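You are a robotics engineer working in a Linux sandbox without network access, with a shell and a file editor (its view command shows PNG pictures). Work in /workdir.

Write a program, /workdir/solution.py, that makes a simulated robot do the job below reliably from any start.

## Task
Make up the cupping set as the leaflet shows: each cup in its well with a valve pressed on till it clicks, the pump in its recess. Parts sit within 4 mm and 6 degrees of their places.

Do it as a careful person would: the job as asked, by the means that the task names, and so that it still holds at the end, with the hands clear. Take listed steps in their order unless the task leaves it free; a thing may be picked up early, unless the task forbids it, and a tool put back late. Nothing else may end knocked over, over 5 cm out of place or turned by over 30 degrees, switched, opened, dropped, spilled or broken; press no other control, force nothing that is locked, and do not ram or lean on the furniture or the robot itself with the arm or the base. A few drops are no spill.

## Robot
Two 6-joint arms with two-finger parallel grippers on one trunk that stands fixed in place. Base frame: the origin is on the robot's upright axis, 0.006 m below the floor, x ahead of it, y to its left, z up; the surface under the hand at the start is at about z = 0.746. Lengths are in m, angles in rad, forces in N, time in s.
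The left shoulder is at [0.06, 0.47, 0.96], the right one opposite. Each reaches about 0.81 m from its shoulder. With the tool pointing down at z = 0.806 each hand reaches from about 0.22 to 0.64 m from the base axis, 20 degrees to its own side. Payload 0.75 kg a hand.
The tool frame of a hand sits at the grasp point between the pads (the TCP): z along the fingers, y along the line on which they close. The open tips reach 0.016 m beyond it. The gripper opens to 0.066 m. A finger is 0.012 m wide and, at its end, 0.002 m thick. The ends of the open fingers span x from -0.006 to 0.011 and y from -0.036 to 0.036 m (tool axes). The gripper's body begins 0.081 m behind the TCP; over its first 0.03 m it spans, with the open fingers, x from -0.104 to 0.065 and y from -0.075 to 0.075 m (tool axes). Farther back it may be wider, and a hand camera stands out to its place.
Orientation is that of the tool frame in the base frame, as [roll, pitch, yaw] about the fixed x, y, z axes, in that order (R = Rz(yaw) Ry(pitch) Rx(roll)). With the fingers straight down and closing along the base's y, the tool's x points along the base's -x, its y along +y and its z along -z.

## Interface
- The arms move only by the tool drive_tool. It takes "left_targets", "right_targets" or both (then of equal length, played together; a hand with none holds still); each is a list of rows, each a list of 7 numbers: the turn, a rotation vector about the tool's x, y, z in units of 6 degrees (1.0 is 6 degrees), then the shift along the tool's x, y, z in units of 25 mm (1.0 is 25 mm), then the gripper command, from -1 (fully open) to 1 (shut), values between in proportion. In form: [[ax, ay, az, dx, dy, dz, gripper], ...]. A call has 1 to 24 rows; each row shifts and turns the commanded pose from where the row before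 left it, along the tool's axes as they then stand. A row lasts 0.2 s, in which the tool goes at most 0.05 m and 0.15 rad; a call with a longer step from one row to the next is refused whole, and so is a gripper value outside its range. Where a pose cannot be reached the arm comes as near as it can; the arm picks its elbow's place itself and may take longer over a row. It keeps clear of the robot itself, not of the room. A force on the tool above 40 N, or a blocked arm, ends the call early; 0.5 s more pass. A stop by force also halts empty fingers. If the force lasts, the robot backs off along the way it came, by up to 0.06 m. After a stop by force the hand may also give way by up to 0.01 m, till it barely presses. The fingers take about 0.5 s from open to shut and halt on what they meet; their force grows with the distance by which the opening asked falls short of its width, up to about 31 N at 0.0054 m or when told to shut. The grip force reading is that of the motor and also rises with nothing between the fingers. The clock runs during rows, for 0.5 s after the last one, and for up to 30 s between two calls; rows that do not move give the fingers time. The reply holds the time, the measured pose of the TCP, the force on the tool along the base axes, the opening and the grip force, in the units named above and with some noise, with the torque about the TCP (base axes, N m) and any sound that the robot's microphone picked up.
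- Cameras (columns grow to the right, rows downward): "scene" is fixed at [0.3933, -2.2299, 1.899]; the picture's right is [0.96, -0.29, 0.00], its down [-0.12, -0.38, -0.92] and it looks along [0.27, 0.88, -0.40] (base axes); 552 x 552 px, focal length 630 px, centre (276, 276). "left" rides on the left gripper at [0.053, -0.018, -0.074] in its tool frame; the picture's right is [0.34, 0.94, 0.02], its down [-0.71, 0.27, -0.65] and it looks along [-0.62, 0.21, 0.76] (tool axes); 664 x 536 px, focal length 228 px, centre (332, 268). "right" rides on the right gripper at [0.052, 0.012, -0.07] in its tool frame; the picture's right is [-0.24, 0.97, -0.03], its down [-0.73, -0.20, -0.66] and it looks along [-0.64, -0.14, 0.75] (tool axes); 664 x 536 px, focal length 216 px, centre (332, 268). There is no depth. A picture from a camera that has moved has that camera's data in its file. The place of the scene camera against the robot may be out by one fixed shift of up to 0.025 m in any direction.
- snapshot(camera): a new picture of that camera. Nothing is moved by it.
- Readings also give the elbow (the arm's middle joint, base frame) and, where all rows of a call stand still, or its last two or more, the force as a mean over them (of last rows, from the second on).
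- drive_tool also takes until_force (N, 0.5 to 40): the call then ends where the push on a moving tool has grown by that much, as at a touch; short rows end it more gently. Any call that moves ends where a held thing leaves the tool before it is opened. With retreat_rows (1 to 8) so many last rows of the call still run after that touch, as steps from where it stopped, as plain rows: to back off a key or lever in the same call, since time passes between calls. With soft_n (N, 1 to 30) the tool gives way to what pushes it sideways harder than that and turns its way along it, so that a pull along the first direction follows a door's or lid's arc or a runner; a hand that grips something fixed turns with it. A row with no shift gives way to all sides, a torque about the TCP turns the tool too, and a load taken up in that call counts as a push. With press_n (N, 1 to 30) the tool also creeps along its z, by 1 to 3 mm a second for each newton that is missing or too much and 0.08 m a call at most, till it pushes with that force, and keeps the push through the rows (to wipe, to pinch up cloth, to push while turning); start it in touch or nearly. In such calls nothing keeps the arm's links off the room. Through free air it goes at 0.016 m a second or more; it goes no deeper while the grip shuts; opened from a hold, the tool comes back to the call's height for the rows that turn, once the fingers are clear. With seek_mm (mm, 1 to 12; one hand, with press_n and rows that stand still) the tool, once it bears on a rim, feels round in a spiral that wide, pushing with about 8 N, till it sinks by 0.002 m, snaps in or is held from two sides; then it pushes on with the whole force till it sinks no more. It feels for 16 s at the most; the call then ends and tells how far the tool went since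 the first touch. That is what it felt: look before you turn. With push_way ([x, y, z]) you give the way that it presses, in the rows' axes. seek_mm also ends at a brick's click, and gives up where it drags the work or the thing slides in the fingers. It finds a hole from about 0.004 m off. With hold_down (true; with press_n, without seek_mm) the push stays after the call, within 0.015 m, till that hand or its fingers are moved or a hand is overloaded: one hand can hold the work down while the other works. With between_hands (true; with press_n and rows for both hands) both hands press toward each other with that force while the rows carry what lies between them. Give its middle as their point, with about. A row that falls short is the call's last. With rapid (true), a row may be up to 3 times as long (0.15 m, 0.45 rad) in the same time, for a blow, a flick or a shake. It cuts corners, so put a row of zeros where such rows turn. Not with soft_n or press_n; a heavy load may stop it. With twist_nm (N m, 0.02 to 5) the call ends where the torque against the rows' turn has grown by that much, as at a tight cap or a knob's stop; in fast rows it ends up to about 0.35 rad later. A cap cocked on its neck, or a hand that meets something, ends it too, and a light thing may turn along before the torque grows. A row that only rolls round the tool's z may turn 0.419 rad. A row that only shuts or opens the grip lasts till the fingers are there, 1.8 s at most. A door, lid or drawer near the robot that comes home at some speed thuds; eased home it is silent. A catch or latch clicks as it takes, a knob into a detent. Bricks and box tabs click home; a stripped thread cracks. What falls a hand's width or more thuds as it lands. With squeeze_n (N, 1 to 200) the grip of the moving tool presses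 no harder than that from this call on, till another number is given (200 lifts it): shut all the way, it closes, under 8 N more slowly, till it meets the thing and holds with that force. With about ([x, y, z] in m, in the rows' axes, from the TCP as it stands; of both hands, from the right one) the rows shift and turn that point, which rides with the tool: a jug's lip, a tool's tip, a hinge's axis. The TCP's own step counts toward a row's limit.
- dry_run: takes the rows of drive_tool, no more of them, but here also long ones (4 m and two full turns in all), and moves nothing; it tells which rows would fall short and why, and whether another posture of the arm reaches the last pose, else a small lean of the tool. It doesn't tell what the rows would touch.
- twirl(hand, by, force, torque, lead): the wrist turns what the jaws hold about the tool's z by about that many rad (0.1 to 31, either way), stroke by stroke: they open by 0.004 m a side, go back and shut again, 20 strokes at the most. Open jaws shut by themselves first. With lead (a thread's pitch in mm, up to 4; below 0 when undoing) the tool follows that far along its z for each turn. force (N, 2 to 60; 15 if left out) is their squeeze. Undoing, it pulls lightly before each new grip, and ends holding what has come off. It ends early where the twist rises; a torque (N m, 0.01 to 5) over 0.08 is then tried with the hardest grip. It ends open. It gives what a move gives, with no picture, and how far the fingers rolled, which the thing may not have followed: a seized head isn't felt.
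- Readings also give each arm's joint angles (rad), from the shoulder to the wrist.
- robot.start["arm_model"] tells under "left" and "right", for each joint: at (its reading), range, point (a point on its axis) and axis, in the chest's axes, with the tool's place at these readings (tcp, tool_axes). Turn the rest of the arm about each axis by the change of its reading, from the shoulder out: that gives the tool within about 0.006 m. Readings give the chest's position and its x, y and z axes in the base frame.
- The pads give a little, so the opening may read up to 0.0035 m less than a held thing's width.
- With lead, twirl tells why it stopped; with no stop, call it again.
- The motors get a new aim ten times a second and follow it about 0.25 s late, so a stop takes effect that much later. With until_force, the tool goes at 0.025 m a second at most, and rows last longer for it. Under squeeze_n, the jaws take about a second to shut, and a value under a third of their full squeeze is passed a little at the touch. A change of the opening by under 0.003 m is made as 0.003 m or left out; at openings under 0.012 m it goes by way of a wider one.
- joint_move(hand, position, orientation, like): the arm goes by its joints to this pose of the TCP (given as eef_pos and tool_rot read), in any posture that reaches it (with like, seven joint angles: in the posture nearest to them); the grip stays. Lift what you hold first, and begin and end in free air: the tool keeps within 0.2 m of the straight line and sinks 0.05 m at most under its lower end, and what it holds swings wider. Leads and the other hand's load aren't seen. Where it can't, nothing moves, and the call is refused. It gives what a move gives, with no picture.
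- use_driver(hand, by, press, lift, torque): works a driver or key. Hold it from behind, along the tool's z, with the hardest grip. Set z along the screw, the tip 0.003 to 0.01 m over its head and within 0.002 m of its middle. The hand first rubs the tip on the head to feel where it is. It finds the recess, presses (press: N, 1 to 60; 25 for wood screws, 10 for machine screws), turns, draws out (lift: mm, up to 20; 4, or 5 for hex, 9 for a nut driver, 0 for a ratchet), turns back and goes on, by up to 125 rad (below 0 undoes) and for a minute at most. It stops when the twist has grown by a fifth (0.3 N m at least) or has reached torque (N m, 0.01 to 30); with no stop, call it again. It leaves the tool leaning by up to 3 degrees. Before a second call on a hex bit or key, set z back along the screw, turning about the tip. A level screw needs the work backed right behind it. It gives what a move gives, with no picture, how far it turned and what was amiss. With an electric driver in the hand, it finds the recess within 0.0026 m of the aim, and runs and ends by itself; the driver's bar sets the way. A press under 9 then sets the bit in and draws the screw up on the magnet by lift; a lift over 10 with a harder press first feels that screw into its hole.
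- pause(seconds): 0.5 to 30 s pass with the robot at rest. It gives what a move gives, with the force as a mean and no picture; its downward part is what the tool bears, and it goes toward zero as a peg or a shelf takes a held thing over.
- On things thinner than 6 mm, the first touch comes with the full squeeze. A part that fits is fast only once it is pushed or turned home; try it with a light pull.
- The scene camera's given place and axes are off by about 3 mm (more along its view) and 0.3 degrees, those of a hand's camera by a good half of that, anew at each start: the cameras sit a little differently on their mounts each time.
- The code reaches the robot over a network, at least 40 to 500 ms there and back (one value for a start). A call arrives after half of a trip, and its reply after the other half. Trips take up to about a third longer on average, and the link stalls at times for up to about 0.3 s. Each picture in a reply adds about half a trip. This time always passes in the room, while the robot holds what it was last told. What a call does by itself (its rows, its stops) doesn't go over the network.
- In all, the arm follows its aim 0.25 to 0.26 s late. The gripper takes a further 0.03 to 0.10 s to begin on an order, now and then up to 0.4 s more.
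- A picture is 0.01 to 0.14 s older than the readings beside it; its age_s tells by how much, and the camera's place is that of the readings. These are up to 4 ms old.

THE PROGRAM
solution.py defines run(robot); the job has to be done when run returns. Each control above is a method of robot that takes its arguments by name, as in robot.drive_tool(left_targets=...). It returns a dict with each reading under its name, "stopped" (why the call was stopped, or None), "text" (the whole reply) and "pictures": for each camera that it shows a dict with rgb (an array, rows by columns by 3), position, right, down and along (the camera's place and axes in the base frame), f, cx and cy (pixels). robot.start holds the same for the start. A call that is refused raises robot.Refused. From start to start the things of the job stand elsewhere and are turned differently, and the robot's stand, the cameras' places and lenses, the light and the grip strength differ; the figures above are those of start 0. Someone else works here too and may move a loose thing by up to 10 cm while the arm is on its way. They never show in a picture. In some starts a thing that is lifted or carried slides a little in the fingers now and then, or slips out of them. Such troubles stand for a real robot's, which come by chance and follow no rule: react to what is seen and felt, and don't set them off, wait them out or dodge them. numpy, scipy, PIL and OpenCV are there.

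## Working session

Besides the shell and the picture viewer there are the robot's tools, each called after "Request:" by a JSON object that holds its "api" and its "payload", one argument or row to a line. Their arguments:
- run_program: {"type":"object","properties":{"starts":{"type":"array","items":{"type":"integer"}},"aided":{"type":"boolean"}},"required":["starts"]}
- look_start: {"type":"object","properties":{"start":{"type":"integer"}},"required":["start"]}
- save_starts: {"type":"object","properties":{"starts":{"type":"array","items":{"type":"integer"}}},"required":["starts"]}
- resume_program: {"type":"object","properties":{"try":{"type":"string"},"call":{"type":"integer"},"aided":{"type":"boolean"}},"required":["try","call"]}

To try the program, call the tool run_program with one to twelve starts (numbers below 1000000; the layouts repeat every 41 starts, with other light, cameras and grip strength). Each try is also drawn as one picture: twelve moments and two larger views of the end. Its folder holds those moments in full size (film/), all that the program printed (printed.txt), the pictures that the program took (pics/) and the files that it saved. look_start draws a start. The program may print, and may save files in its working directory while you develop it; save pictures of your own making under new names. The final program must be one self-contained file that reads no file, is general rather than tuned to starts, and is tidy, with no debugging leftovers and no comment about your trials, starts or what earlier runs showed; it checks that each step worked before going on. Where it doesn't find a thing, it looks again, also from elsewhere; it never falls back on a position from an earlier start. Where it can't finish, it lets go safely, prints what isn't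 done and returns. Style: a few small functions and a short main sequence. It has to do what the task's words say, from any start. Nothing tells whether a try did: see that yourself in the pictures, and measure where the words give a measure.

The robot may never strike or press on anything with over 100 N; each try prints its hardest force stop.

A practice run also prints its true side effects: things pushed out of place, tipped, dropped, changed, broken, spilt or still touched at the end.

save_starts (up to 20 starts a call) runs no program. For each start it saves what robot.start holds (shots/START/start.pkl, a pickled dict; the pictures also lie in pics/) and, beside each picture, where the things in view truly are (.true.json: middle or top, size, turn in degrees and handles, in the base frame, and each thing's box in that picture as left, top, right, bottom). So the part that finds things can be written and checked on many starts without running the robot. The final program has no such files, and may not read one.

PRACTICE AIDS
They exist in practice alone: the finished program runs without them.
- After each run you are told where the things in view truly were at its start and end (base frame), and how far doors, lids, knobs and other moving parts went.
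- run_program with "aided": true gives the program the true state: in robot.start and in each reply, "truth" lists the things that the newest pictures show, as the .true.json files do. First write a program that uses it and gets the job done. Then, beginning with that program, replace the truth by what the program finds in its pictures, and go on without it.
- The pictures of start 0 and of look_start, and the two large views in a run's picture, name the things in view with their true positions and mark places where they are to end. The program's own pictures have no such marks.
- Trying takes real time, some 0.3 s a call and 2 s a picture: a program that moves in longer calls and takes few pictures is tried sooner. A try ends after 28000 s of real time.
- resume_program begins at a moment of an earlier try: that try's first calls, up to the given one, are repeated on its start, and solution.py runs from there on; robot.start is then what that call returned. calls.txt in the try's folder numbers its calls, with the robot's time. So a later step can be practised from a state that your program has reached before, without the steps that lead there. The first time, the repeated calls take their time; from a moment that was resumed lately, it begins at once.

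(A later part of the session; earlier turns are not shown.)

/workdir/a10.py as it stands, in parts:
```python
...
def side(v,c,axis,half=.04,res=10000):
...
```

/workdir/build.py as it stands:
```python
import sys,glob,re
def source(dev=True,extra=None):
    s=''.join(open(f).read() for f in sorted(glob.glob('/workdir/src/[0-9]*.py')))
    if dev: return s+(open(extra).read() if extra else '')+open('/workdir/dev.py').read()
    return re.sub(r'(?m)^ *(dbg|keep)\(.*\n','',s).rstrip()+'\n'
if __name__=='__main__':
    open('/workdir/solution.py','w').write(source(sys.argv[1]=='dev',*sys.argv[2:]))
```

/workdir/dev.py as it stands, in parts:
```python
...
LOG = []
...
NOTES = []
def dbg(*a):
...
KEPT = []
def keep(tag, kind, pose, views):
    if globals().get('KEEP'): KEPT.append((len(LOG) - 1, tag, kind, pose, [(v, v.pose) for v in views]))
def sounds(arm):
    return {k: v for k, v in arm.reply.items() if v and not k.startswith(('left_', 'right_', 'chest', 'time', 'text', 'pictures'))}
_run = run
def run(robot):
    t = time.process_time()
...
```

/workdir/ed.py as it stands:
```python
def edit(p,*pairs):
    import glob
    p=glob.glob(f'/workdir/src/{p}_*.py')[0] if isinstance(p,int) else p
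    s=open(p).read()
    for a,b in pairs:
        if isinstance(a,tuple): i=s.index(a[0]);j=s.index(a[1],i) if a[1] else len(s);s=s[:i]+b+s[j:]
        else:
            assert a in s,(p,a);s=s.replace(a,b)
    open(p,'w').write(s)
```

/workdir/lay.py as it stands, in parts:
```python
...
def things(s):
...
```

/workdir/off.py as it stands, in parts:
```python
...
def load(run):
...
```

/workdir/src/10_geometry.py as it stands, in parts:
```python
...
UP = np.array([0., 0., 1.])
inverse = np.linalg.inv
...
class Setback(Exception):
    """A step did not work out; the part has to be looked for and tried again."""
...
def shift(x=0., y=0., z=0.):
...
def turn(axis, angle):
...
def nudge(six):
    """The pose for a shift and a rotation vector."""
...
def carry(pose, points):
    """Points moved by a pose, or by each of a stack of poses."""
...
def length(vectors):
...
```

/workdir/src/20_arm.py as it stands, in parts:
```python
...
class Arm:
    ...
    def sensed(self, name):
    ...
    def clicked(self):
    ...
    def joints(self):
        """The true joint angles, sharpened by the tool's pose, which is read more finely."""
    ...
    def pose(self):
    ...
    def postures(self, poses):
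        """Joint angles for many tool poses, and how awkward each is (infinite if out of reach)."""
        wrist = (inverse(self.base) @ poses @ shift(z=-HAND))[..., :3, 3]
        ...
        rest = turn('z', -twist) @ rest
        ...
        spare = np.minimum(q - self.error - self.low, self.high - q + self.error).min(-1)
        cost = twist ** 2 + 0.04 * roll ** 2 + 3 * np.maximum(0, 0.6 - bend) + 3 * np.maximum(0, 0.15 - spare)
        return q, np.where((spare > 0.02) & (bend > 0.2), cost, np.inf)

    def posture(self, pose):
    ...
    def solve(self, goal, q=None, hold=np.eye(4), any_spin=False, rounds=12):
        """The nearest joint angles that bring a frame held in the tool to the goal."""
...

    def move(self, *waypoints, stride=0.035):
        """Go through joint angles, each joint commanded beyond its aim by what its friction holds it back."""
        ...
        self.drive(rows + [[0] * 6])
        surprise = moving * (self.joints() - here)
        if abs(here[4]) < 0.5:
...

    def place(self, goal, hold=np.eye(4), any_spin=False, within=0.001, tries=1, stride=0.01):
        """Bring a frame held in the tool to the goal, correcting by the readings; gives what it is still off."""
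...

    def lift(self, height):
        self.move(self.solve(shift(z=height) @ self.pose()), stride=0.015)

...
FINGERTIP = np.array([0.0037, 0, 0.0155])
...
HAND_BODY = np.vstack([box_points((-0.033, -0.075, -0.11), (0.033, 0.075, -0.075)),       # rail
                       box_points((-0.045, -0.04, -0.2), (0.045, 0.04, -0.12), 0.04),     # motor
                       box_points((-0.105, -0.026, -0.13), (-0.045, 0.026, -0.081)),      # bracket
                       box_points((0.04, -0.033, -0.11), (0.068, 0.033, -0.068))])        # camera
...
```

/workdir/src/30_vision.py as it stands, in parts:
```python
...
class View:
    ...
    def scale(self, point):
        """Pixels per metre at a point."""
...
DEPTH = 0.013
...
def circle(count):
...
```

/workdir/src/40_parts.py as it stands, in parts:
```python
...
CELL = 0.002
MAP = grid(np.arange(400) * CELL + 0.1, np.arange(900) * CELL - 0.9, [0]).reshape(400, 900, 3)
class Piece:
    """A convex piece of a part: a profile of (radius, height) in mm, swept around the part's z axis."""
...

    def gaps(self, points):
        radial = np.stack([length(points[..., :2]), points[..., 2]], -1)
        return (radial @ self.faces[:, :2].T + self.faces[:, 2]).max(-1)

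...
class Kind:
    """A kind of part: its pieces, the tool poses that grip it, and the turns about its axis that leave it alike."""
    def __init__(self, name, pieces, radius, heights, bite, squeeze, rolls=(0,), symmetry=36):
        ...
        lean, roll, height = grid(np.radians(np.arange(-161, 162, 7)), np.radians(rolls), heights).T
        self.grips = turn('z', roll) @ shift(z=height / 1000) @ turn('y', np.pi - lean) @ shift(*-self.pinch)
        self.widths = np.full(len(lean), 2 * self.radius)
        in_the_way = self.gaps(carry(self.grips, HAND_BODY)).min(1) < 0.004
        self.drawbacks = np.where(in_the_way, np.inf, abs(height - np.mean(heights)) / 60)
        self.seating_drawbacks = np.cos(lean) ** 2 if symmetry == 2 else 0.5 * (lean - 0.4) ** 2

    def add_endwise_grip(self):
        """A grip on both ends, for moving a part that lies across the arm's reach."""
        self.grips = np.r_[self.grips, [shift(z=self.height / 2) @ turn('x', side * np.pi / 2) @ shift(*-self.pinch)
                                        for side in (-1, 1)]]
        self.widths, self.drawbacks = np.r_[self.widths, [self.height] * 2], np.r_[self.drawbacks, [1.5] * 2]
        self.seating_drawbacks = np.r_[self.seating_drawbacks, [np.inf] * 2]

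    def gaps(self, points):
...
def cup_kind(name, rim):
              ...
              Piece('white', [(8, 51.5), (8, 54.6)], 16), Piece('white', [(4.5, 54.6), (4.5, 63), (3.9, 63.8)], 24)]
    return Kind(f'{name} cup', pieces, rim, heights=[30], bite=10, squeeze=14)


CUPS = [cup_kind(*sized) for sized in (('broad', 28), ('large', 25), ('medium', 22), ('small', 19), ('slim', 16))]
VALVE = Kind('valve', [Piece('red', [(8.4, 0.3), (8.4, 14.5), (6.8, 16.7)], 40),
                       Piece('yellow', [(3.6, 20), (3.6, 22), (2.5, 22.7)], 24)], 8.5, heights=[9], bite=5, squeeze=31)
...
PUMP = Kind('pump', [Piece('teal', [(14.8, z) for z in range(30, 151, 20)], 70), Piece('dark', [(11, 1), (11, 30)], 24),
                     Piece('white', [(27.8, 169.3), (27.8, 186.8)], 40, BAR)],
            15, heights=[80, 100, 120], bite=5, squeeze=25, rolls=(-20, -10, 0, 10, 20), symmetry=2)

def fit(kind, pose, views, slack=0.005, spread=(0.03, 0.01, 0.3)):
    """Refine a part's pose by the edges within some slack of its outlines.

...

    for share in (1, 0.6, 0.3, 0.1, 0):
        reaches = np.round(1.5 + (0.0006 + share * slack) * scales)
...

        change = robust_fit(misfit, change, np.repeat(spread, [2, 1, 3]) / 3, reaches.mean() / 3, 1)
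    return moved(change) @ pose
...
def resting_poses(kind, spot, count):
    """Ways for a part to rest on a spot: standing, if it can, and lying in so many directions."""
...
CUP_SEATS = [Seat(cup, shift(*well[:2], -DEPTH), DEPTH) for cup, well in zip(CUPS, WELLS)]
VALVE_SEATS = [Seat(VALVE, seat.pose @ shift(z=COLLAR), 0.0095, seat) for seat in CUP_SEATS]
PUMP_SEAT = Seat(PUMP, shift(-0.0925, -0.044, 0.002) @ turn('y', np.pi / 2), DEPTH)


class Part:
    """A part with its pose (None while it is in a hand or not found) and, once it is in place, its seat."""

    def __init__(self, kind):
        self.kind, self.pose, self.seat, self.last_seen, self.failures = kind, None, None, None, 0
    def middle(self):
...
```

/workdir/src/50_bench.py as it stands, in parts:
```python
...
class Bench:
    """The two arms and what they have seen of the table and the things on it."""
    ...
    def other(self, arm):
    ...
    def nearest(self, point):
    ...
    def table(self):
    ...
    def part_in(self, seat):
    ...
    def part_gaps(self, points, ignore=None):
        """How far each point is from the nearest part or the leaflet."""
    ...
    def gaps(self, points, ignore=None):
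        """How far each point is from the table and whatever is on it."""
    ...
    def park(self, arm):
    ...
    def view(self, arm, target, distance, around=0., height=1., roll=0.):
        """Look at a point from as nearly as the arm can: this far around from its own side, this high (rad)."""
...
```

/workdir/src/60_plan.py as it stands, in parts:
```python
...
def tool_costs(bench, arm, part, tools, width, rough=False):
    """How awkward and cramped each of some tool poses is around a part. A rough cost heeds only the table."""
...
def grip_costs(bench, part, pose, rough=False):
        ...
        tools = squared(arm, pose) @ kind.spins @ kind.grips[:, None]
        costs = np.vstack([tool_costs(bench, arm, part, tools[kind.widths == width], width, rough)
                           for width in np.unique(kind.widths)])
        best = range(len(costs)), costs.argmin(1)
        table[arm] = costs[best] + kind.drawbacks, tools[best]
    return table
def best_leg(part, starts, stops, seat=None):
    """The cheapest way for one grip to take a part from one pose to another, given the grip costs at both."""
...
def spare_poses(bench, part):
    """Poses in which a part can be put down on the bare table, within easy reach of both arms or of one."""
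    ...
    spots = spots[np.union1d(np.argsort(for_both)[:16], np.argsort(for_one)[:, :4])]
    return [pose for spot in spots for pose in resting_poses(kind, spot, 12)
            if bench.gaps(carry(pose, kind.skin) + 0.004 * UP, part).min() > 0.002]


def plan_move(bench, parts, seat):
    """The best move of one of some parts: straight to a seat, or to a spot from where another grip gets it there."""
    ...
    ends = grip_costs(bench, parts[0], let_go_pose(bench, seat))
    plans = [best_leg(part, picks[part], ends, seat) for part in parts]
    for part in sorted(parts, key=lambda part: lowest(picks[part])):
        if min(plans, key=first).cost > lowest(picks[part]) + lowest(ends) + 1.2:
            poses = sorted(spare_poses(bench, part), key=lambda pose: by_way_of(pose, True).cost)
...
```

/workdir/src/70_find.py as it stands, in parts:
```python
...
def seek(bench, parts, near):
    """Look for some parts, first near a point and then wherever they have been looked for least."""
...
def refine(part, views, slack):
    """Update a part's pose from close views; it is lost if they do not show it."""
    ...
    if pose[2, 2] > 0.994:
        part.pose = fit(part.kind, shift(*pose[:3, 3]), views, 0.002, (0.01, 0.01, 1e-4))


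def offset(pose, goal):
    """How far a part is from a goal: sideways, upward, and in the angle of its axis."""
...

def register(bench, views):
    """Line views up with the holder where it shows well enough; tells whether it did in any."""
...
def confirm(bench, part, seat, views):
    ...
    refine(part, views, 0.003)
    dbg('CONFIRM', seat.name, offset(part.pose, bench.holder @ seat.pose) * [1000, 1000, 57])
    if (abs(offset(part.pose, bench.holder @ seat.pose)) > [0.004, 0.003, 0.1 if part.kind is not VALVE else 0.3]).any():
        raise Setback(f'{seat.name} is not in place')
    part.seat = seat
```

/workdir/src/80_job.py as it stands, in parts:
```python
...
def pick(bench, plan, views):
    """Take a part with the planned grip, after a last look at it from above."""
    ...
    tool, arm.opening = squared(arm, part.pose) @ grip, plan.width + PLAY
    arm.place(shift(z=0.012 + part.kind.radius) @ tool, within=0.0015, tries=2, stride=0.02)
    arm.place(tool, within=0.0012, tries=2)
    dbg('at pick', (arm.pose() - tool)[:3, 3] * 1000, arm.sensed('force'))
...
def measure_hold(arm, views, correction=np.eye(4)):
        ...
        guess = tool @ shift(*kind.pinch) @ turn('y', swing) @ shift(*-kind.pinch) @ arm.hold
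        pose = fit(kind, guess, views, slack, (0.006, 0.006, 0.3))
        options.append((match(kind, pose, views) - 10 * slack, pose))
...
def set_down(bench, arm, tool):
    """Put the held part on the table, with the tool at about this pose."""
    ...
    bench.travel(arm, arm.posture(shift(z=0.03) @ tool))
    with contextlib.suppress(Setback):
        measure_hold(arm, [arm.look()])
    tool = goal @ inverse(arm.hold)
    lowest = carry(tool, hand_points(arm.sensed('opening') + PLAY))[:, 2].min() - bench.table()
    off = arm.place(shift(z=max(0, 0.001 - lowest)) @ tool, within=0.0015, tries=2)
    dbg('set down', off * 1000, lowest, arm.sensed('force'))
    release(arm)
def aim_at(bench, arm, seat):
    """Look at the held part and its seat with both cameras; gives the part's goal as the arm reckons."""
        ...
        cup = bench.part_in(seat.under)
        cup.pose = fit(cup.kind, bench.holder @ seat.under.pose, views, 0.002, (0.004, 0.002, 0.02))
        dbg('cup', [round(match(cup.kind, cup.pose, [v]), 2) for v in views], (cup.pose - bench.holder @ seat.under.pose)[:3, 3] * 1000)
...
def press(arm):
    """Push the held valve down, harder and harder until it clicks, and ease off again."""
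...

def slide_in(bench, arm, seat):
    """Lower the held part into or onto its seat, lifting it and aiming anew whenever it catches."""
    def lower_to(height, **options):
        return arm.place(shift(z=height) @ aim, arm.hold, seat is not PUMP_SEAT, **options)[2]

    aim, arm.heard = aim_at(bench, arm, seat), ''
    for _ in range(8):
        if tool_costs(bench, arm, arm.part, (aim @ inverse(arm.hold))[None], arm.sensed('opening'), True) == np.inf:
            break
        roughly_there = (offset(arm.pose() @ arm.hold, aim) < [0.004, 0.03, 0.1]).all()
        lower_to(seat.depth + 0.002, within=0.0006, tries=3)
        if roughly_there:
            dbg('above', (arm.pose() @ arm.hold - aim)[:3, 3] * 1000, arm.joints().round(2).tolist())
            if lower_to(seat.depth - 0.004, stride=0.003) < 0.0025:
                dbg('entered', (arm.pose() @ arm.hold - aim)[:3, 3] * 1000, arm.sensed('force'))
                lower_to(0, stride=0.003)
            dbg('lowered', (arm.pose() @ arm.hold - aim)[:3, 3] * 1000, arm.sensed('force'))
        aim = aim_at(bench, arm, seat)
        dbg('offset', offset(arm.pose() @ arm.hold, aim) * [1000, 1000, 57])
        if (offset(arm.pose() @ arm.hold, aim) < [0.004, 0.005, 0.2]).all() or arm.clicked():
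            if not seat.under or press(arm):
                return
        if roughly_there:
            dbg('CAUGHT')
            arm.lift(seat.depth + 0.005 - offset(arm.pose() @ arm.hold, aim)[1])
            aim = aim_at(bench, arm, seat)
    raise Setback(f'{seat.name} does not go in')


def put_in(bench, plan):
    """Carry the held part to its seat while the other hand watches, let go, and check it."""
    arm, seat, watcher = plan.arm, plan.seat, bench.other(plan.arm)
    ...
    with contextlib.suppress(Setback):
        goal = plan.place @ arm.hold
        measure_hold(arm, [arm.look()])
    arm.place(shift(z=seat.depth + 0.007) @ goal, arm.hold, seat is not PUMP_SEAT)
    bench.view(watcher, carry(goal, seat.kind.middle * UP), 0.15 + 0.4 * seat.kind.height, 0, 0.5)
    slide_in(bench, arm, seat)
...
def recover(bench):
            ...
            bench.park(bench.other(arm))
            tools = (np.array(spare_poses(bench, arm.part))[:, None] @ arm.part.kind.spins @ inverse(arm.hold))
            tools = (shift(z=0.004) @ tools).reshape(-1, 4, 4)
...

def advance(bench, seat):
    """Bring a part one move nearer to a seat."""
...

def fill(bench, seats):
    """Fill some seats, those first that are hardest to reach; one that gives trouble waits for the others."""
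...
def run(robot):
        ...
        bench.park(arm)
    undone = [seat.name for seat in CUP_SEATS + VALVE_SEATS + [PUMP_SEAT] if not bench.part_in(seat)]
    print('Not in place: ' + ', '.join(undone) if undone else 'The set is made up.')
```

View /tmp/m.png

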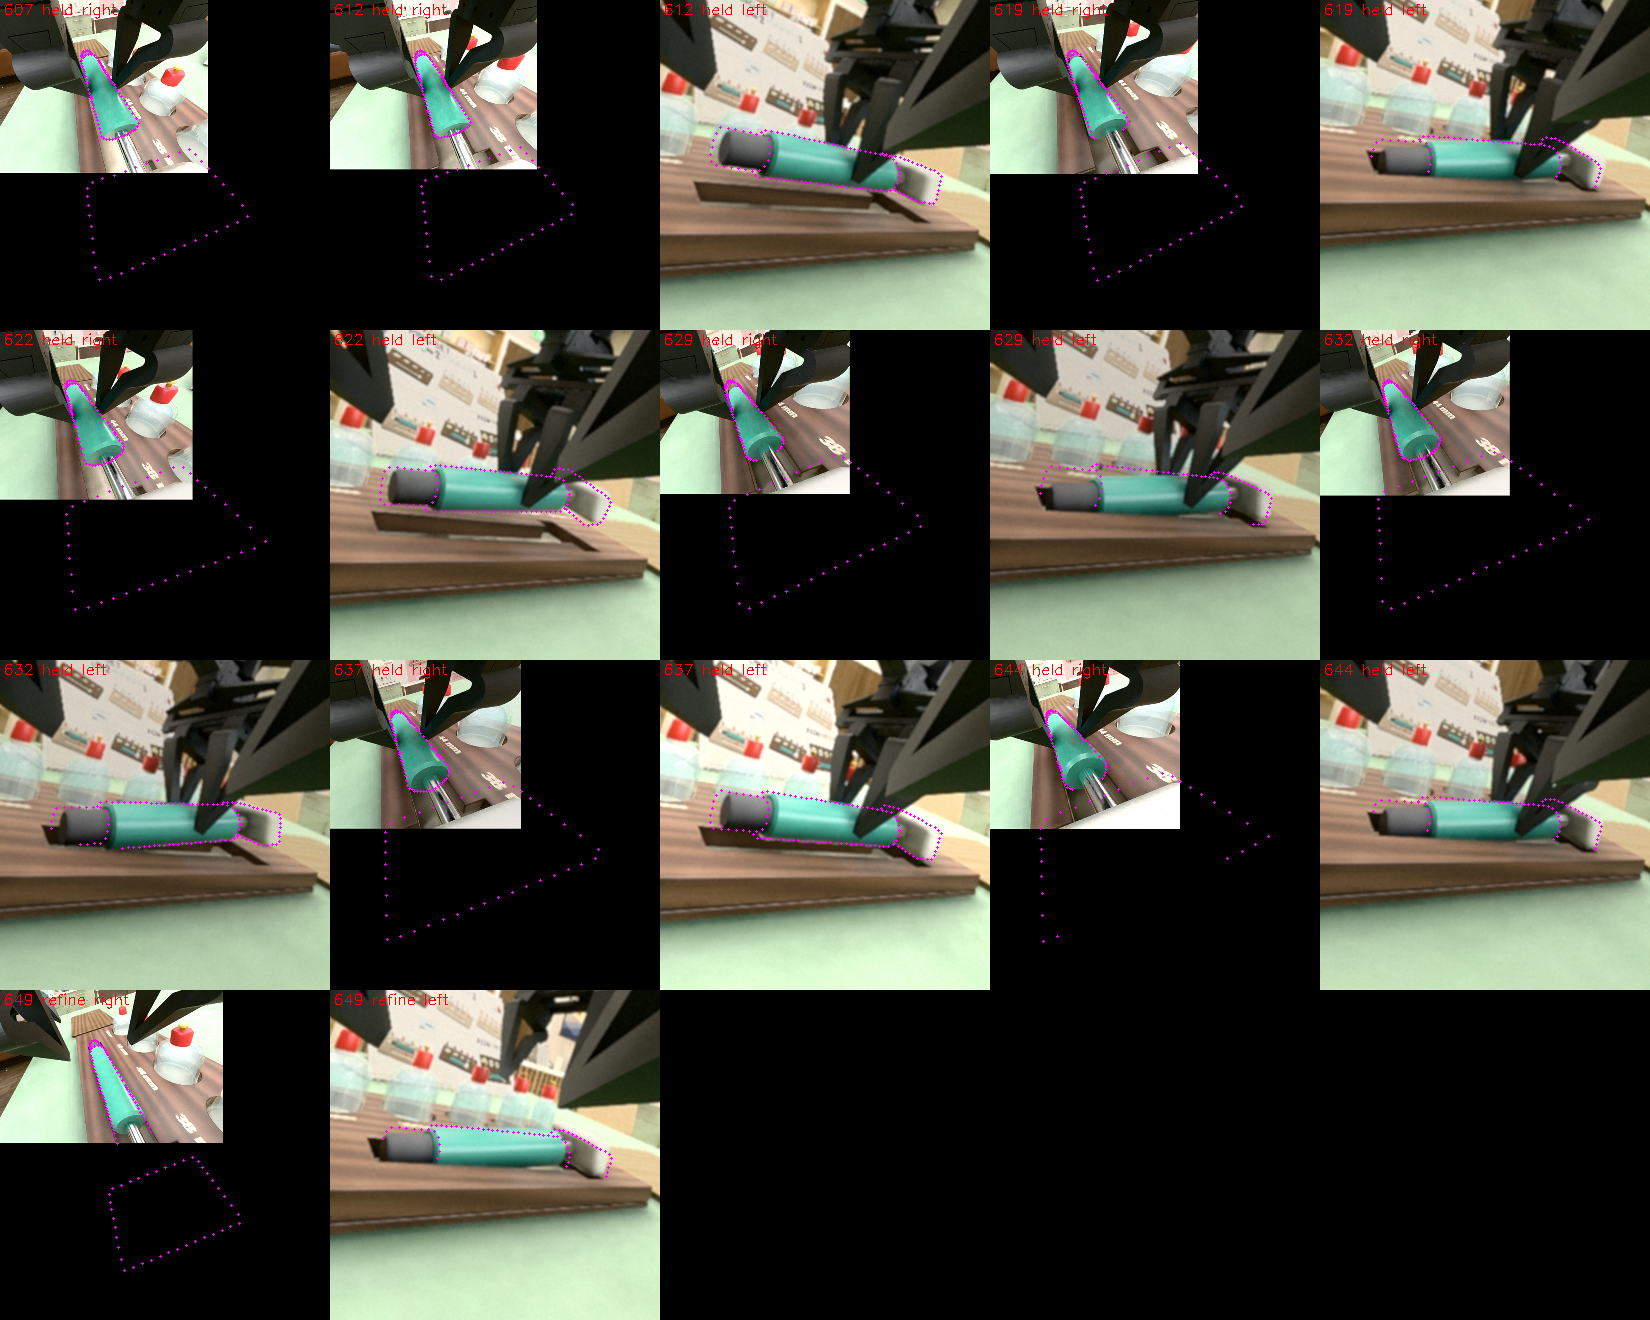

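```bash
cd /workdir && cat > /tmp/e.py <<'E'
from ed import edit
edit(20,
("""        cost = twist ** 2 + 0.04 * roll ** 2 + 3 * np.maximum(0, 0.6 - bend) + 3 * np.maximum(0, 0.15 - spare)
        return q, np.where((spare > 0.02) & (bend > 0.2), cost, np.inf)
""","""        kink = abs(pitch - self.error[4])    # a straight wrist makes the readings untrue
        margins = np.maximum(0, np.stack([0.6 - bend, 0.15 - spare, 0.4 - kink], -1))
        cost = twist ** 2 + 0.04 * roll ** 2 + margins @ [3, 3, 6]
        return q, np.where((spare > 0.02) & (bend > 0.2) & (kink > 0.2), cost, np.inf)
"""),
("def move(self, *waypoints, stride=0.035):","def move(self, *waypoints, stride=0.035, free=True):"),
("surprise = moving * (self.joints() - here)","surprise = free * moving * (self.joints() - here)"),
(("    def place(","    def lift("),'''    def place(self, goal, hold=np.eye(4), any_spin=False, tries=2, stride=0.01, free=True):
        """Bring a frame held in the tool to the goal, correcting by the readings; gives what it is still off."""
        for _ in range(tries):
            self.move(self.solve(goal, hold=hold, any_spin=any_spin), stride=stride, free=free)
            off = (self.pose() @ hold - goal)[:3, 3]
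            if length(off * [1, 1, 0.5]) < 0.0012:
                break
        return off

'''))
edit(40,
(("def fit(","    for share in"),'''def fit(kind, pose, views, slack=0.005, spread=(0.03, 0.01, 0.3, 0.3)):
    """Refine a part's pose by the edges within some slack of its outlines.

    The spread tells how far the pose may be off sideways, in height, in tilt and in spin.
    """
    pivot, change = pose @ shift(z=kind.middle), np.zeros(6)
    scales = np.array([view.scale(pivot[:3, 3]) for view in views])

    def moved(six):
        return shift(*six[:3]) @ pivot @ nudge(six * [0, 0, 0, 1, 1, 1]) @ inverse(pivot)

'''),
("np.repeat(spread, [2, 1, 3])","np.repeat(spread, [2, 1, 2, 1])"),
("turn('y', np.pi / 2), DEPTH)","turn('y', np.pi / 2), 0.008)"))
edit(60,
("""    return [pose for spot in spots for pose in resting_poses(kind, spot, 12)
            if bench.gaps(carry(pose, kind.skin) + 0.004 * UP, part).min() > 0.002]
""","""    poses = np.array([pose for spot in spots for pose in resting_poses(kind, spot, 12)]).reshape(-1, 4, 4)
    skins = carry(poses, kind.skin) + 0.004 * UP
    return poses[(bench.gaps(skins, part).min(1) > 0.002) & (bench.part_gaps(skins, part).min(1) > 0.03)]
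"""),
("def plan_move(bench, parts, seat):","def plan_move(bench, parts, seat, direct=True):"),
("""    plans = [best_leg(part, picks[part], ends, seat) for part in parts]
""","""    plans = [best_leg(part, picks[part], ends, seat) for part in parts]
    plans = [plan if direct else plan._replace(cost=np.inf) for plan in plans]
"""))
edit(70,
("(0.01, 0.01, 1e-4))","(0.01, 0.01, 1e-4, 1e-4))"),
(("def offset(","def register("),'''def offset(kind, pose, goal):
    """How far either end of a part is from a goal at most: sideways, and up or down."""
    ends = np.outer([0, kind.height], UP)
    off = carry(pose, ends) - carry(goal, ends)
    return np.array([length(off[:, :2]).max(), abs(off[:, 2]).max()])


'''),
(("    dbg('CONFIRM'","        raise Setback(f'{seat.name} is not"),"""    dbg('CONFIRM', seat.name, offset(part.kind, part.pose, bench.holder @ seat.pose) * 1000)
    if (offset(part.kind, part.pose, bench.holder @ seat.pose) > [0.007, 0.0045]).any():
"""))
edit(80,
("arm.place(shift(z=0.012 + part.kind.radius) @ tool, within=0.0015, tries=2, stride=0.02)","arm.place(shift(z=0.012 + part.kind.radius) @ tool, stride=0.02)"),
("arm.place(tool, within=0.0012, tries=2)","arm.place(tool)"),
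("(0.006, 0.006, 0.3))","(0.006, 0.006, 0.3, 1e-4))"),
("(0.004, 0.002, 0.02))","(0.004, 0.002, 0.02, 1e-4))"),
("    off = arm.place(shift(z=max(0, 0.001 - lowest)) @ tool, within=0.0015, tries=2)\n    dbg('set down', off * 1000, lowest, arm.sensed('force'))","    arm.place(shift(z=max(0, 0.001 - lowest)) @ tool)\n    dbg('set down', (arm.pose() - tool)[:3, 3] * 1000, arm.sensed('force'))"),
(("def slide_in(","def put_in("),'''def slide_in(bench, arm, seat):
    """Lower the held part into or onto its seat. Whenever it catches, lift it and aim anew, a little to one side."""
    def go_to(height, **options):
        return arm.place(shift(z=height) @ aim, arm.hold, seat is not PUMP_SEAT, **options)[2]

    def sinks_to(height):
        return go_to(height, tries=1, stride=0.003, free=False) < 0.0035

    arm.heard = ''
    for attempt in range(7):
        aim = aim_at(bench, arm, seat)
        if offset(seat.kind, arm.pose() @ arm.hold, aim)[0] > 0.004:
            go_to(seat.depth + 0.005)
            aim = aim_at(bench, arm, seat)
        aim = shift(*0.0006 * np.sqrt(attempt) * circle(8)[3 * attempt % 8]) @ aim
        go_to(seat.depth + 0.002)
        dbg('above', (arm.pose() @ arm.hold - aim)[:3, 3] * 1000, arm.joints().round(2).tolist())
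        sunk = sinks_to(seat.depth - 0.006) and sinks_to(0)
        dbg('lowered', sunk, (arm.pose() @ arm.hold - aim)[:3, 3] * 1000, arm.sensed('force'))
        if sunk and seat.under:
            aim = aim_at(bench, arm, seat)
            dbg('offset', offset(seat.kind, arm.pose() @ arm.hold, aim) * 1000)
            sunk = offset(seat.kind, arm.pose() @ arm.hold, aim).max() < 0.0055 and press(arm)
        if sunk or seat.under and arm.clicked():
            return
        dbg('CAUGHT')
        arm.lift(seat.depth + 0.005 - (arm.pose() @ arm.hold - aim)[2, 3])
    raise Setback(f'{seat.name} does not go in')


'''),
("""    with contextlib.suppress(Setback):
        goal = plan.place @ arm.hold
""","""    goal = plan.place @ arm.hold
    with contextlib.suppress(Setback):
"""),
("arm.hold, seat is not PUMP_SEAT)\n    bench.view","arm.hold, seat is not PUMP_SEAT, tries=1)\n    bench.view"),
("0.15 + 0.4 * seat.kind.height, 0, 0.5)","0.15 + 0.4 * seat.kind.height, 0, 0.5 if seat.under else 0.8)"),
("(np.array(spare_poses(bench, arm.part))[:, None] @ arm.part.kind.spins @ inverse(arm.hold))","spare_poses(bench, arm.part)[:, None] @ arm.part.kind.spins @ inverse(arm.hold)"),
(("def advance(","def fill("),'''def choose_move(bench, seat):
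    """The next move for a seat, as the part to take, its seat, and whether it may go there already."""
    loose = [part for part in bench.parts if not part.seat]
    family = [part for part in loose if part.kind in (CUPS if seat.kind in CUPS else [seat.kind])]
    lost = [part for part in family if part.pose is None]
    if lost:
        seek(bench, family if seat.kind in CUPS and lost[0].failures > 1 else lost, lost[0].last_seen)
    parts = [part for part in family if part.kind is seat.kind and part.pose is not None]
    if not parts:
        raise Setback(f'no {seat.kind.name} is in sight')
    plan = plan_move(bench, [part for part in parts if part.failures == min(part.failures for part in parts)], seat)
    others = [part for part in loose if part.pose is not None and part is not plan.part]
    if plan.cost < np.inf or not plan.part.failures or not others:
        return plan, seat, True
    neighbour = min(others, key=lambda part: part.gaps(plan.part.middle()[None]))
    its_seat = next(seat for seat in SEATS if seat.kind is neighbour.kind and not bench.part_in(seat))
    return plan_move(bench, [neighbour], its_seat, False), its_seat, False


def advance(bench, seat):
    """Bring a part one move nearer to a seat, or its neighbour out of its way."""
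    plan, seat, direct = choose_move(bench, seat)
    part, looker = plan.part, plan.arm if plan.cost < np.inf else bench.nearest(plan.part.middle())
    part.failures += 1
    bench.park(bench.other(looker))
    views = [bench.view(looker, part.middle(), 0.15 + 0.5 * part.kind.height, around, 1.1, -around) for around in (-1, 1)]
    refine(part, views, 0.008)
    plan = plan_move(bench, [part], seat, direct)
    dbg('PLAN', seat.name, round(plan.cost, 2), plan.arm.side, 'final' if plan.seat else 'relay', plan.width, 'tilts', [round(np.degrees(np.arccos(-t[2, 2])) * -np.sign(t[2, 0])) for t in (plan.pick, plan.place)], plan.pick[:3, 3] * 1000, plan.place[:3, 3] * 1000)
    if plan.cost == np.inf:
        raise Setback(f'there is no way to grip the {part.kind.name}')
    pick(bench, plan, views)
    if plan.seat:
        put_in(bench, plan)
    else:
        set_down(bench, plan.arm, plan.place)
    part.failures -= 1


'''),
("for seat in CUP_SEATS + VALVE_SEATS + [PUMP_SEAT] if","for seat in SEATS if"))
edit(40,("\n\n\nclass Part:","\nSEATS = CUP_SEATS + VALVE_SEATS + [PUMP_SEAT]\n\n\nclass Part:"))
edit('dev.py',
("def keep(tag, kind, pose, views):\n","""def keep(tag, kind, pose, views):
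    T = [t for e in LOG[-2:] if isinstance(e[2], dict) for t in e[2].get('truth') or [] if kind.name.split()[0] in t['name'].split()[:2] and 'board' not in t['name']]
    if T and NOTES:
        c = carry(pose, kind.height / 2 * UP); t = min(T, key=lambda t: length(c - t['centre']))
        NOTES[-1] += f" | true {((c - t['centre']) * 1000).round().astype(int).tolist()} T{t['tilt']}"
"""))
E
python3 /tmp/e.py 2>&1 || (cp /tmp/e.py e_.py && python3 e_.py; rm e_.py)
cat > t5.py <<'E'
from off import *
import sys
def mock(s,rng):
    class R: start=pickle.load(open(f'shots/{s}/start.pkl','rb'))
    b=Bench(R);T=lay.things(s);H=[t for t in T if 'holder' in t['name']][0];b.holder=shift(*H['centre'])@shift(z=.011)@turn('z',np.radians(H['yaw']))
    bare=MAP[...,0]>.28
    for t in T:
        if 'board' in t['name'] or 'holder' in t['name']:
            loc=carry(inverse(shift(*t['centre'])@turn('z',np.radians(t['yaw']))),MAP);bare&=(abs(loc[...,:2])>np.array(t['size'][:2])/2).any(-1);continue
        p=[p for p in b.parts if p.kind.name.split()[0] in t['name'] and p.pose is None]
        if not p: continue
        p=p[0];k=p.kind
        if k is PUMP: p.pose=shift(*t['centre'])@turn('z',np.radians(t['yaw']))@turn('y',np.pi/2)@shift(z=-.0935)
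        else: p.pose=shift(*t['centre'])@turn('z',rng.uniform(0,6.28))@turn('y',np.radians(t['tilt']))@shift(z=-k.height/2)
    b.room=ndimage.distance_transform_edt(bare)*CELL
    b.parts=[p for p in b.parts if p.pose is not None]
    return b
if __name__=='__main__':
  for s in map(int,sys.argv[1:]):
    b=mock(s,np.random.default_rng(s));t0=time.time();out=[];n=0
    order=sorted(range(5),key=lambda i:-min(length(carry(b.holder,SEATS[i].pose[:3,3])-a.base[:3,3]) for a in b.arms))
    for seat in [SEATS[i] for i in order]+[SEATS[5+i] for i in order]+[PUMP_SEAT]:
        if not [p for p in b.parts if p.kind is seat.kind and not p.seat]: continue
        o=''
        for k in range(6):
            pl,se,direct=choose_move(b,seat);p=pl.part;d=length((p.middle()-b.nearest(p.middle()).base[:3,3])[:2])
            if pl.cost==np.inf: p.failures+=1;o+=f' INF({p.kind.name[:2]} d{d:.2f} {(carry(inverse(b.holder),p.middle())*1000).round()})' if k<1 else '!';continue
            n+=1
            if pl.cost>2.5 or not direct: o+=f" {p.kind.name[:2]}{'' if p.pose[2,2]>.7 else '_'}{pl.arm.side[0]}{'' if pl.seat else '*'}{'' if direct else 'ASIDE'}{'E' if abs(pl.width-.0227)<1e-4 else ''} {pl.cost:.1f} d{d:.2f}"
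            p.pose=pl.place@inverse(pl.pick)@p.pose
            if pl.seat: p.seat=seat;p.pose=b.holder@seat.pose;break
        if o: out.append(o)
    print(s,round(time.time()-t0),f'{n} moves/{len(b.parts)}',' |'.join(out),flush=True)
E
python3 t5.py $(seq 0 2 40) > /tmp/a.txt 2>&1 & python3 t5.py $(seq 1 2 40) > /tmp/b.txt 2>&1; wait; cat /tmp/a.txt /tmp/b.txt | sort -n | sed 's/  */ /g'
```

```text
0 12 17 moves/11 
1 15 17 moves/11 INF(va d0.50 [205. -11. -5.]) pu_r*ASIDE 1.1 d0.47
2 18 16 moves/11 va_r* 3.5 d0.39 | INF(va d0.52 [428. 80. -13.]) pu_l*ASIDE 2.1 d0.54 pu_l*ASIDE 1.0 d0.45 pu_l*ASIDE 1.0 d0.45 pu_l*ASIDE 1.0 d0.45 pu_l*ASIDE 1.0 d0.45
3 10 13 moves/10 va_r 2.6 d0.34
4 9 14 moves/11 
5 42 21 moves/11 smr* 2.9 d0.44 | INF(sl d0.39 [-385. -75. 14.])!!!!! | INF(va d0.23 [357. -77. -12.]) pu_r*ASIDE 0.8 d0.37 pu_r*ASIDE 0.7 d0.45 pu_r*ASIDE 0.7 d0.45 pu_r*ASIDE 0.7 d0.45 pu_r*ASIDE 0.7 d0.45 | pu_r*ASIDE 0.7 d0.45 pu_r*ASIDE 0.7 d0.45 pu_r*ASIDE 0.7 d0.45 pu_r*ASIDE 0.7 d0.45 pu_r*ASIDE 0.7 d0.45 pu_r*ASIDE 0.7 d0.45
6 28 20 moves/11 INF(va d0.25 [ 301. -130. -14.]) pu_r*ASIDE 0.8 d0.37 pu_r*ASIDE 0.7 d0.55 pu_r*ASIDE 0.7 d0.55 pu_r*ASIDE 0.7 d0.55 pu_r*ASIDE 0.7 d0.55
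7 15 17 moves/11 va_r*E 4.1 d0.47
8 61 16 moves/11 INF(me d0.47 [-380. -13. 14.])!!!!! | INF(me d0.47 [-380. -13. 14.])!!!!! | INF(va d0.25 [455. -61. -13.]) pu_r*ASIDE 0.8 d0.32 pu_r*ASIDE 0.7 d0.45 pu_r*ASIDE 0.7 d0.45 pu_r*ASIDE 0.7 d0.45 pu_r*ASIDE 0.7 d0.45
9 42 11 moves/11 INF(sm d0.48 [-214. 38. 14.])!!!!! | INF(sm d0.48 [-214. 38. 14.])!!!!!
10 15 13 moves/10 INF(va d0.36 [ 409. -110. -14.])! pu_r*ASIDE 1.2 d0.49!!! | INF(va d0.54 [169. 3. -14.])!!!!! | INF(va d0.54 [169. 3. -14.])!!!!!
11 7 11 moves/10 
12 12 16 moves/11 va_r*E 4.4 d0.50
13 16 17 moves/11 INF(va d0.64 [169. 50. -14.]) pu_r*ASIDE 1.6 d0.57 pu_l*ASIDE 1.5 d0.53 pu_l*ASIDE 1.5 d0.53 pu_l*ASIDE 1.5 d0.53 pu_l*ASIDE 1.5 d0.53
14 10 15 moves/11 va_r*E 4.9 d0.57
15 6 10 moves/9 
16 12 15 moves/11 
17 10 15 moves/11 va_r 2.5 d0.52 | va_r*E 4.2 d0.45 | pu_r 2.9 d0.59
18 10 14 moves/11 
19 19 15 moves/11 sll 2.6 d0.33
20 12 13 moves/11 
21 4 7 moves/6 
22 31 16 moves/11 INF(sl d0.27 [-395. -97. 14.]) pu_r*ASIDE 0.8 d0.38 var*ASIDE 0.8 d0.28 var*ASIDE 0.9 d0.45 var*ASIDE 0.9 d0.45 var*ASIDE 0.9 d0.45
23 8 12 moves/11 va_r* 4.1 d0.50
24 48 14 moves/11 INF(me d0.44 [-394. 18. 15.])!!!!! | INF(me d0.44 [-394. 18. 15.])!!!!! | INF(va d0.18 [ 364. -113. -13.]) pu_r*ASIDE 0.9 d0.31 pu_r*ASIDE 0.7 d0.45 pu_r*ASIDE 0.7 d0.45 pu_r*ASIDE 0.7 d0.45 pu_r*ASIDE 0.7 d0.45
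25 19 18 moves/11 
26 16 18 moves/11 INF(va d0.39 [252. -88. -13.]) pu_r*ASIDE 1.0 d0.47 pu_r*ASIDE 1.0 d0.53 pu_r*ASIDE 1.0 d0.53 pu_r*ASIDE 1.0 d0.53 pu_r*ASIDE 1.0 d0.53
27 25 17 moves/11 INF(sl d0.25 [-403. -78. 14.]) brl*ASIDE 0.4 d0.43 brl*ASIDE 0.4 d0.45 brl*ASIDE 0.4 d0.45 brl*ASIDE 0.4 d0.45 brl*ASIDE 0.4 d0.45
28 10 14 moves/11 
29 12 16 moves/11 va_r*E 5.7 d0.58
30 12 16 moves/11 
31 7 13 moves/10 
32 13 16 moves/11 
33 25 18 moves/11 INF(sl d0.29 [-411. -74. 14.]) brl*ASIDE 0.4 d0.42 brl*ASIDE 0.4 d0.49 brl*ASIDE 0.4 d0.49 brl*ASIDE 0.4 d0.49 brl*ASIDE 0.4 d0.49
34 10 13 moves/11 va_r*E 6.6 d0.32 va_r 2.8 d0.32
35 18 16 moves/11 
36 23 21 moves/11 INF(va d0.33 [ 206. -102. -13.]) pu_r*ASIDE 0.9 d0.32 pu_r*ASIDE 0.7 d0.53 pu_r*ASIDE 0.7 d0.53 pu_r*ASIDE 0.7 d0.53 pu_r*ASIDE 0.7 d0.53
37 16 18 moves/11 va_r*E 4.7 d0.53 | INF(va d0.31 [450. -53. -14.]) pu_r*ASIDE 1.9 d0.42 pu_r*ASIDE 1.8 d0.53 pu_r*ASIDE 1.8 d0.53 pu_r*ASIDE 1.8 d0.53 pu_r*ASIDE 1.8 d0.53
38 9 15 moves/11 
39 24 19 moves/11 INF(va d0.22 [ 409. -139. -14.]) pu_r*ASIDE 0.9 d0.44 pu_r*ASIDE 0.9 d0.49 pu_r*ASIDE 0.9 d0.49 pu_r*ASIDE 0.9 d0.49 pu_r*ASIDE 0.9 d0.49
40 14 17 moves/11 mel* 3.5 d0.55 | sml* 2.6 d0.42
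```

```bash
cd /workdir && cat > t12.py <<'E'
from t5 import *
b=mock(24,np.random.default_rng(0));a=b.arms[1]
print(a.low.round(2).tolist(),a.high.round(2).tolist(),a.base[:3,3].round(3).tolist(),b.table())
for d in (.12,.15,.18,.22,.26,.3,.35,.4,.5,.6):
    tl=np.arange(-80,81,10);P=shift(a.base[0,3]+d,a.base[1,3],b.table()+.02)@turn('y',np.pi-np.radians(tl))
    q,c=a.postures(P);print(d,[(int(t),round(float(x),1)) for t,x in zip(tl,c) if x<9])
for s in (12,10,13):
  for t in lay.things(s):
    if 'red' in t['name'] or 'valve board' in t['name']: print(s,{k:v for k,v in t.items() if k in('centre','size','yaw','tilt')})
print([ (s,round(float(mock(s,np.random.default_rng(0)).table()),3)) for s in range(41)])
E
python3 t12.py
```

```text
[-3.05, -1.82, 0.03, -3.05, -1.83, -3.05] [3.05, 1.22, 3.11, 3.05, 2.2, 3.05] [0.06, -0.47, 0.96] 0.741
0.12 [(-80, 0.0), (-70, 0.0), (-60, 0.0), (-50, 0.0), (-40, 0.0), (-30, 0.0), (-20, 0.0), (-10, 0.1)]
0.15 [(-80, 0.0), (-70, 0.0), (-60, 0.0), (-50, 0.0), (-40, 0.0), (-30, 0.0), (-20, 0.0), (-10, 0.0), (0, 1.1), (20, 0.3)]
0.18 [(-80, 0.0), (-70, 0.0), (-60, 0.0), (-50, 0.0), (-40, 0.0), (-30, 0.0), (-20, 0.0), (-10, 0.0), (0, 0.8), (20, 0.5), (30, 0.3)]
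0.22 [(-80, 0.0), (-70, 0.0), (-60, 0.0), (-50, 0.0), (-40, 0.0), (-30, 0.0), (-20, 0.0), (-10, 0.0), (0, 0.3), (20, 1.2), (30, 0.0), (40, 0.1), (50, 0.2)]
0.26 [(-80, 0.0), (-70, 0.0), (-60, 0.0), (-50, 0.0), (-40, 0.0), (-30, 0.0), (-20, 0.0), (-10, 0.0), (0, 0.0), (30, 0.0), (40, 0.0), (50, 0.0), (60, 0.1)]
0.3 [(-80, 0.3), (-70, 0.0), (-60, 0.0), (-50, 0.0), (-40, 0.0), (-30, 0.0), (-20, 0.0), (-10, 0.0), (0, 0.0), (10, 0.9), (30, 0.4), (40, 0.0), (50, 0.0), (60, 0.0)]
0.35 [(-70, 0.4), (-60, 0.0), (-50, 0.0), (-40, 0.0), (-30, 0.0), (-20, 0.0), (-10, 0.0), (0, 0.0), (10, 0.3), (30, 1.1), (40, 0.0), (50, 0.0), (60, 0.0), (70, 0.0)]
0.4 [(-50, 0.1), (-40, 0.0), (-30, 0.0), (-20, 0.0), (-10, 0.0), (0, 0.0), (10, 0.0), (40, 0.0), (50, 0.0), (60, 0.0), (70, 0.0), (80, 0.0)]
0.5 [(-20, 0.0), (-10, 0.0), (0, 0.0), (10, 0.0), (20, 0.0), (50, 0.0), (60, 0.0), (70, 0.0), (80, 0.0)]
0.6 [(10, 0.0), (20, 0.0), (30, 0.1), (60, 0.0), (70, 0.0), (80, 0.0)]
12 {'centre': [0.445, -0.144, 0.768], 'size': [0.017, 0.017, 0.022], 'yaw': 92.0, 'tilt': 0}
12 {'centre': [0.446, -0.192, 0.768], 'size': [0.017, 0.017, 0.022], 'yaw': 92.0, 'tilt': 0}
12 {'centre': [0.551, -0.346, 0.765], 'size': [0.017, 0.017, 0.022], 'yaw': 54.0, 'tilt': 90}
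12 {'centre': [0.555, -0.123, 0.765], 'size': [0.017, 0.017, 0.022], 'yaw': -170.0, 'tilt': 90}
12 {'centre': [0.502, -0.382, 0.756], 'size': [0.017, 0.017, 0.022], 'yaw': -84.0, 'tilt': 90}
12 {'centre': [0.496, -0.238, 0.752], 'size': [0.24, 0.15, 0.009], 'yaw': -88.0, 'tilt': 0}
10 {'centre': [0.42, -0.467, 0.746], 'size': [0.017, 0.017, 0.022], 'yaw': -178.0, 'tilt': 90}
10 {'centre': [0.468, -0.329, 0.758], 'size': [0.017, 0.017, 0.022], 'yaw': 87.0, 'tilt': 0}
10 {'centre': [0.481, -0.435, 0.755], 'size': [0.017, 0.017, 0.022], 'yaw': -19.0, 'tilt': 90}
10 {'centre': [0.541, -0.234, 0.746], 'size': [0.017, 0.017, 0.022], 'yaw': -85.0, 'tilt': 90}
10 {'centre': [0.514, -0.379, 0.742], 'size': [0.24, 0.15, 0.009], 'yaw': -93.0, 'tilt': 0}
13 {'centre': [0.549, -0.434, 0.755], 'size': [0.017, 0.017, 0.022], 'yaw': -165.0, 'tilt': 90}
13 {'centre': [0.596, -0.123, 0.755], 'size': [0.017, 0.017, 0.022], 'yaw': 106.0, 'tilt': 90}
13 {'centre': [0.516, -0.292, 0.764], 'size': [0.017, 0.017, 0.022], 'yaw': -28.0, 'tilt': 90}
13 {'centre': [0.543, -0.356, 0.764], 'size': [0.017, 0.017, 0.022], 'yaw': 30.0, 'tilt': 90}
13 {'centre': [0.629, -0.418, 0.755], 'size': [0.017, 0.017, 0.022], 'yaw': -14.0, 'tilt': 90}
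13 {'centre': [0.566, -0.274, 0.751], 'size': [0.24, 0.15, 0.009], 'yaw': -81.0, 'tilt': 0}
[(0, 0.746), (1, 0.731), (2, 0.749), (3, 0.734), (4, 0.747), (5, 0.746), (6, 0.738), (7, 0.739), (8, 0.742), (9, 0.735), (10, 0.738), (11, 0.742), (12, 0.748), (13, 0.747), (14, 0.731), (15, 0.749), (16, 0.744), (17, 0.747), (18, 0.731), (19, 0.742), (20, 0.745), (21, 0.735), (22, 0.733), (23, 0.734), (24, 0.741), (25, 0.733), (26, 0.737), (27, 0.732), (28, 0.731), (29, 0.738), (30, 0.731), (31, 0.745), (32, 0.74), (33, 0.748), (34, 0.743), (35, 0.74), (36, 0.734), (37, 0.744), (38, 0.731), (39, 0.745), (40, 0.734)]
```

```bash
cd /workdir && cat > e_.py <<'E'
from ed import edit
edit(40,
(("        self.grips = turn('z', roll)","    def gaps(self, points):\n        return np.min"),'''        self.grips = turn('z', roll) @ shift(z=height / 1000) @ turn('y', np.pi - lean) @ shift(*-self.pinch)
        self.widths = np.full(len(lean), 2 * self.radius)
        in_the_way = self.gaps(carry(self.grips, HAND_BODY)).min(1) < 0.004
        self.drawbacks = np.where(in_the_way, np.inf, abs(height - np.mean(heights)) / 60)
        self.seating_drawbacks = np.cos(lean) ** 2 if symmetry == 2 else 0.5 * (lean - 0.4) ** 2

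    def add_grip(self, height, attitude, bite, width, seating_drawback):
        """Add a second-best grip (sizes in mm), for a part whose sides the fingers cannot get at."""
        self.grips = np.r_[self.grips, [shift(z=height / 1000) @ attitude @ shift(*bite / 1000 * UP - FINGERTIP)]]
        self.widths, self.drawbacks = np.r_[self.widths, width / 1000], np.r_[self.drawbacks, 1.5]
        self.seating_drawbacks = np.r_[self.seating_drawbacks, seating_drawback]

'''),
("""    return Kind(f'{name} cup', pieces, rim, heights=[30], bite=10, squeeze=14)
""","""    cup = Kind(f'{name} cup', pieces, rim, heights=[30], bite=10, squeeze=14)
    for lean in np.radians(np.arange(-45, 46, 15)):
        cup.add_grip(60.5, turn('y', np.pi - lean), 3, 9, np.inf)    # by its stem
    return cup


def valve_kind():
    pieces = [Piece('red', [(8.4, 0.3), (8.4, 14.5), (6.8, 16.7)], 40),
              Piece('yellow', [(3.6, 20), (3.6, 22), (2.5, 22.7)], 24)]
    valve = Kind('valve', pieces, 8.5, heights=[9], bite=5, squeeze=31)
    for side, skew in itertools.product((-90, 90), (-18, 0, 18)):
        valve.add_grip(11.3, turn('x', np.radians(side + skew)), 1 if skew else 5, 23, np.inf)    # by both ends
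    return valve


def pump_kind():
    bar = np.sign(circle(32)) * abs(circle(32)) ** 0.2 * [0.49, 1]
    pieces = [Piece('teal', [(14.8, z) for z in range(30, 151, 20)], 70), Piece('dark', [(11, 1), (11, 30)], 24),
              Piece('white', [(27.8, 169.3), (27.8, 186.8)], 40, bar)]
    return Kind('pump', pieces, 15, heights=[80, 100, 120], bite=5, squeeze=25, rolls=(-20, -10, 0, 10, 20), symmetry=2)
"""),
(("VALVE = Kind(","\n\ndef fit("),"VALVE, PUMP = valve_kind(), pump_kind()\n"))
edit(60,
(("        costs = np.vstack([tool_costs","        best = range"),"""        costs = np.zeros(tools.shape[:2])
        for width in np.unique(kind.widths):
            costs[kind.widths == width] = tool_costs(bench, arm, part, tools[kind.widths == width], width, rough)
"""),
("table[arm] = costs[best] + kind.drawbacks, tools[best]","table[arm] = costs[best] + kind.drawbacks / 2, tools[best]"))
edit(40,("/ 60)","/ 30)"))
edit(80,
(("    others = [part for part in loose","    its_seat"),"""    others = [(part.gaps(plan.part.middle()[None]), part) for part in loose if part.pose is not None]
    gap, neighbour = min((other for other in others if other[1] is not plan.part), key=first, default=(1, None))
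    if plan.cost < 3.5 or gap > 0.04 or plan.cost == np.inf and not plan.part.failures:
        return plan, seat, True
"""))
edit('t5.py',("bare=MAP[...,0]>.28","loc=carry(inverse(b.holder),MAP);bare=(loc[...,1]>-.21)&(abs(loc[...,0])<.62)"),
("rng.uniform(0,6.28)","np.radians(t['yaw'])+(t['centre'][2]<b.table()+.012)*np.pi/2*rng.choice([-1,1])"))
E
python3 e_.py; cat > mock.sh <<'E'
python3 t5.py $(seq 0 2 40) > /tmp/a.txt 2>&1 & python3 t5.py $(seq 1 2 40) > /tmp/b.txt 2>&1; wait; cat /tmp/a.txt /tmp/b.txt | sort -n | sed 's/  */ /g' | awk 'NF>4'
E
bash mock.sh
```

```text
1 15 16 moves/11 INF(va d0.50 [206. -15. -5.]) pu_r*ASIDE 1.1 d0.47
5 18 16 moves/11 va_r* 2.8 d0.24 | va_r* 3.5 d0.41
10 17 17 moves/10 pu_r*ASIDE 1.2 d0.49 va_r* 3.9 d0.53
12 17 16 moves/11 va_r* 3.3 d0.50
13 11 15 moves/11 va_r* 3.5 d0.64
14 13 15 moves/11 va_r* 2.7 d0.57
17 11 15 moves/11 va_r* 2.8 d0.45 | pu_r 2.9 d0.59
23 11 13 moves/11 va_r* 4.0 d0.50
29 22 14 moves/11 va_r* 2.6 d0.64 | va_r* 3.3 d0.68 | pu_r*ASIDE 1.0 d0.63!!!!!
37 20 16 moves/11 va_r* 3.4 d0.31 | va_r* 3.5 d0.53
```

```bash
cd /workdir && cat > e_.py <<'E'
from ed import edit
edit(40,("    return valve\n","""    for lean in np.radians(np.r_[-150:-29:15, 30:151:15]):
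        valve.add_grip(9, turn('y', np.pi - lean), 1.5, 17, np.inf)    # with the very tips
    return valve
"""))
edit(80,(("    if plan.cost < 3.5 or gap","def advance("),'''    if plan.cost > 3.5 and gap < 0.04:
        its_seat = next(seat for seat in SEATS if seat.kind is neighbour.kind and not bench.part_in(seat))
        aside = plan_move(bench, [neighbour], its_seat, direct=False)
        if aside.cost + 2 * neighbour.failures < plan.cost:
            return aside, its_seat, False
    return plan, seat, True


'''))
E
python3 e_.py; python3 t5.py 29 1 10 & python3 t5.py 23 37 5; wait; python3 -c "
from t5 import *
b=mock(29,np.random.default_rng(0))
for p in b.parts[5:]: print(p.kind.name,carry(inverse(b.holder),p.middle())*1000,(inverse(b.holder)@p.pose)[:3,2],length((p.middle()-b.nearest(p.middle()).base[:3,3])[:2]).round(2))"; python3 build.py dev
```

```text
23 11 13 moves/11  va_r* 4.0 d0.50
29 24 14 moves/11  va_r* 2.6 d0.64 | va_r* 3.3 d0.68 | pu_r*ASIDE 1.0 d0.63!!!!!
37 19 16 moves/11  va_r* 3.4 d0.31 | va_r* 3.5 d0.53
1 17 16 moves/11  pu_r*ASIDE 1.1 d0.47
5 21 16 moves/11  va_r* 2.8 d0.24 | va_r* 3.5 d0.41
10 17 17 moves/10  pu_r*ASIDE 1.2 d0.49 va_r* 3.9 d0.53
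valve [250.2  22.8  -4. ] [0.6 0.8 0. ] 0.68
valve [180.6 -35.5 -13.9] [0. 0. 1.] 0.66
valve [356.2 -90.7  -4. ] [-0. -1.  0.] 0.54
valve [411.4 -29.7  -4. ] [1.  0.3 0. ] 0.58
valve [271.5 -11.   -4. ] [0.6 0.8 0. ] 0.64
pump [407.6  12.9   2. ] [-0.6 -0.8  0. ] 0.63
```

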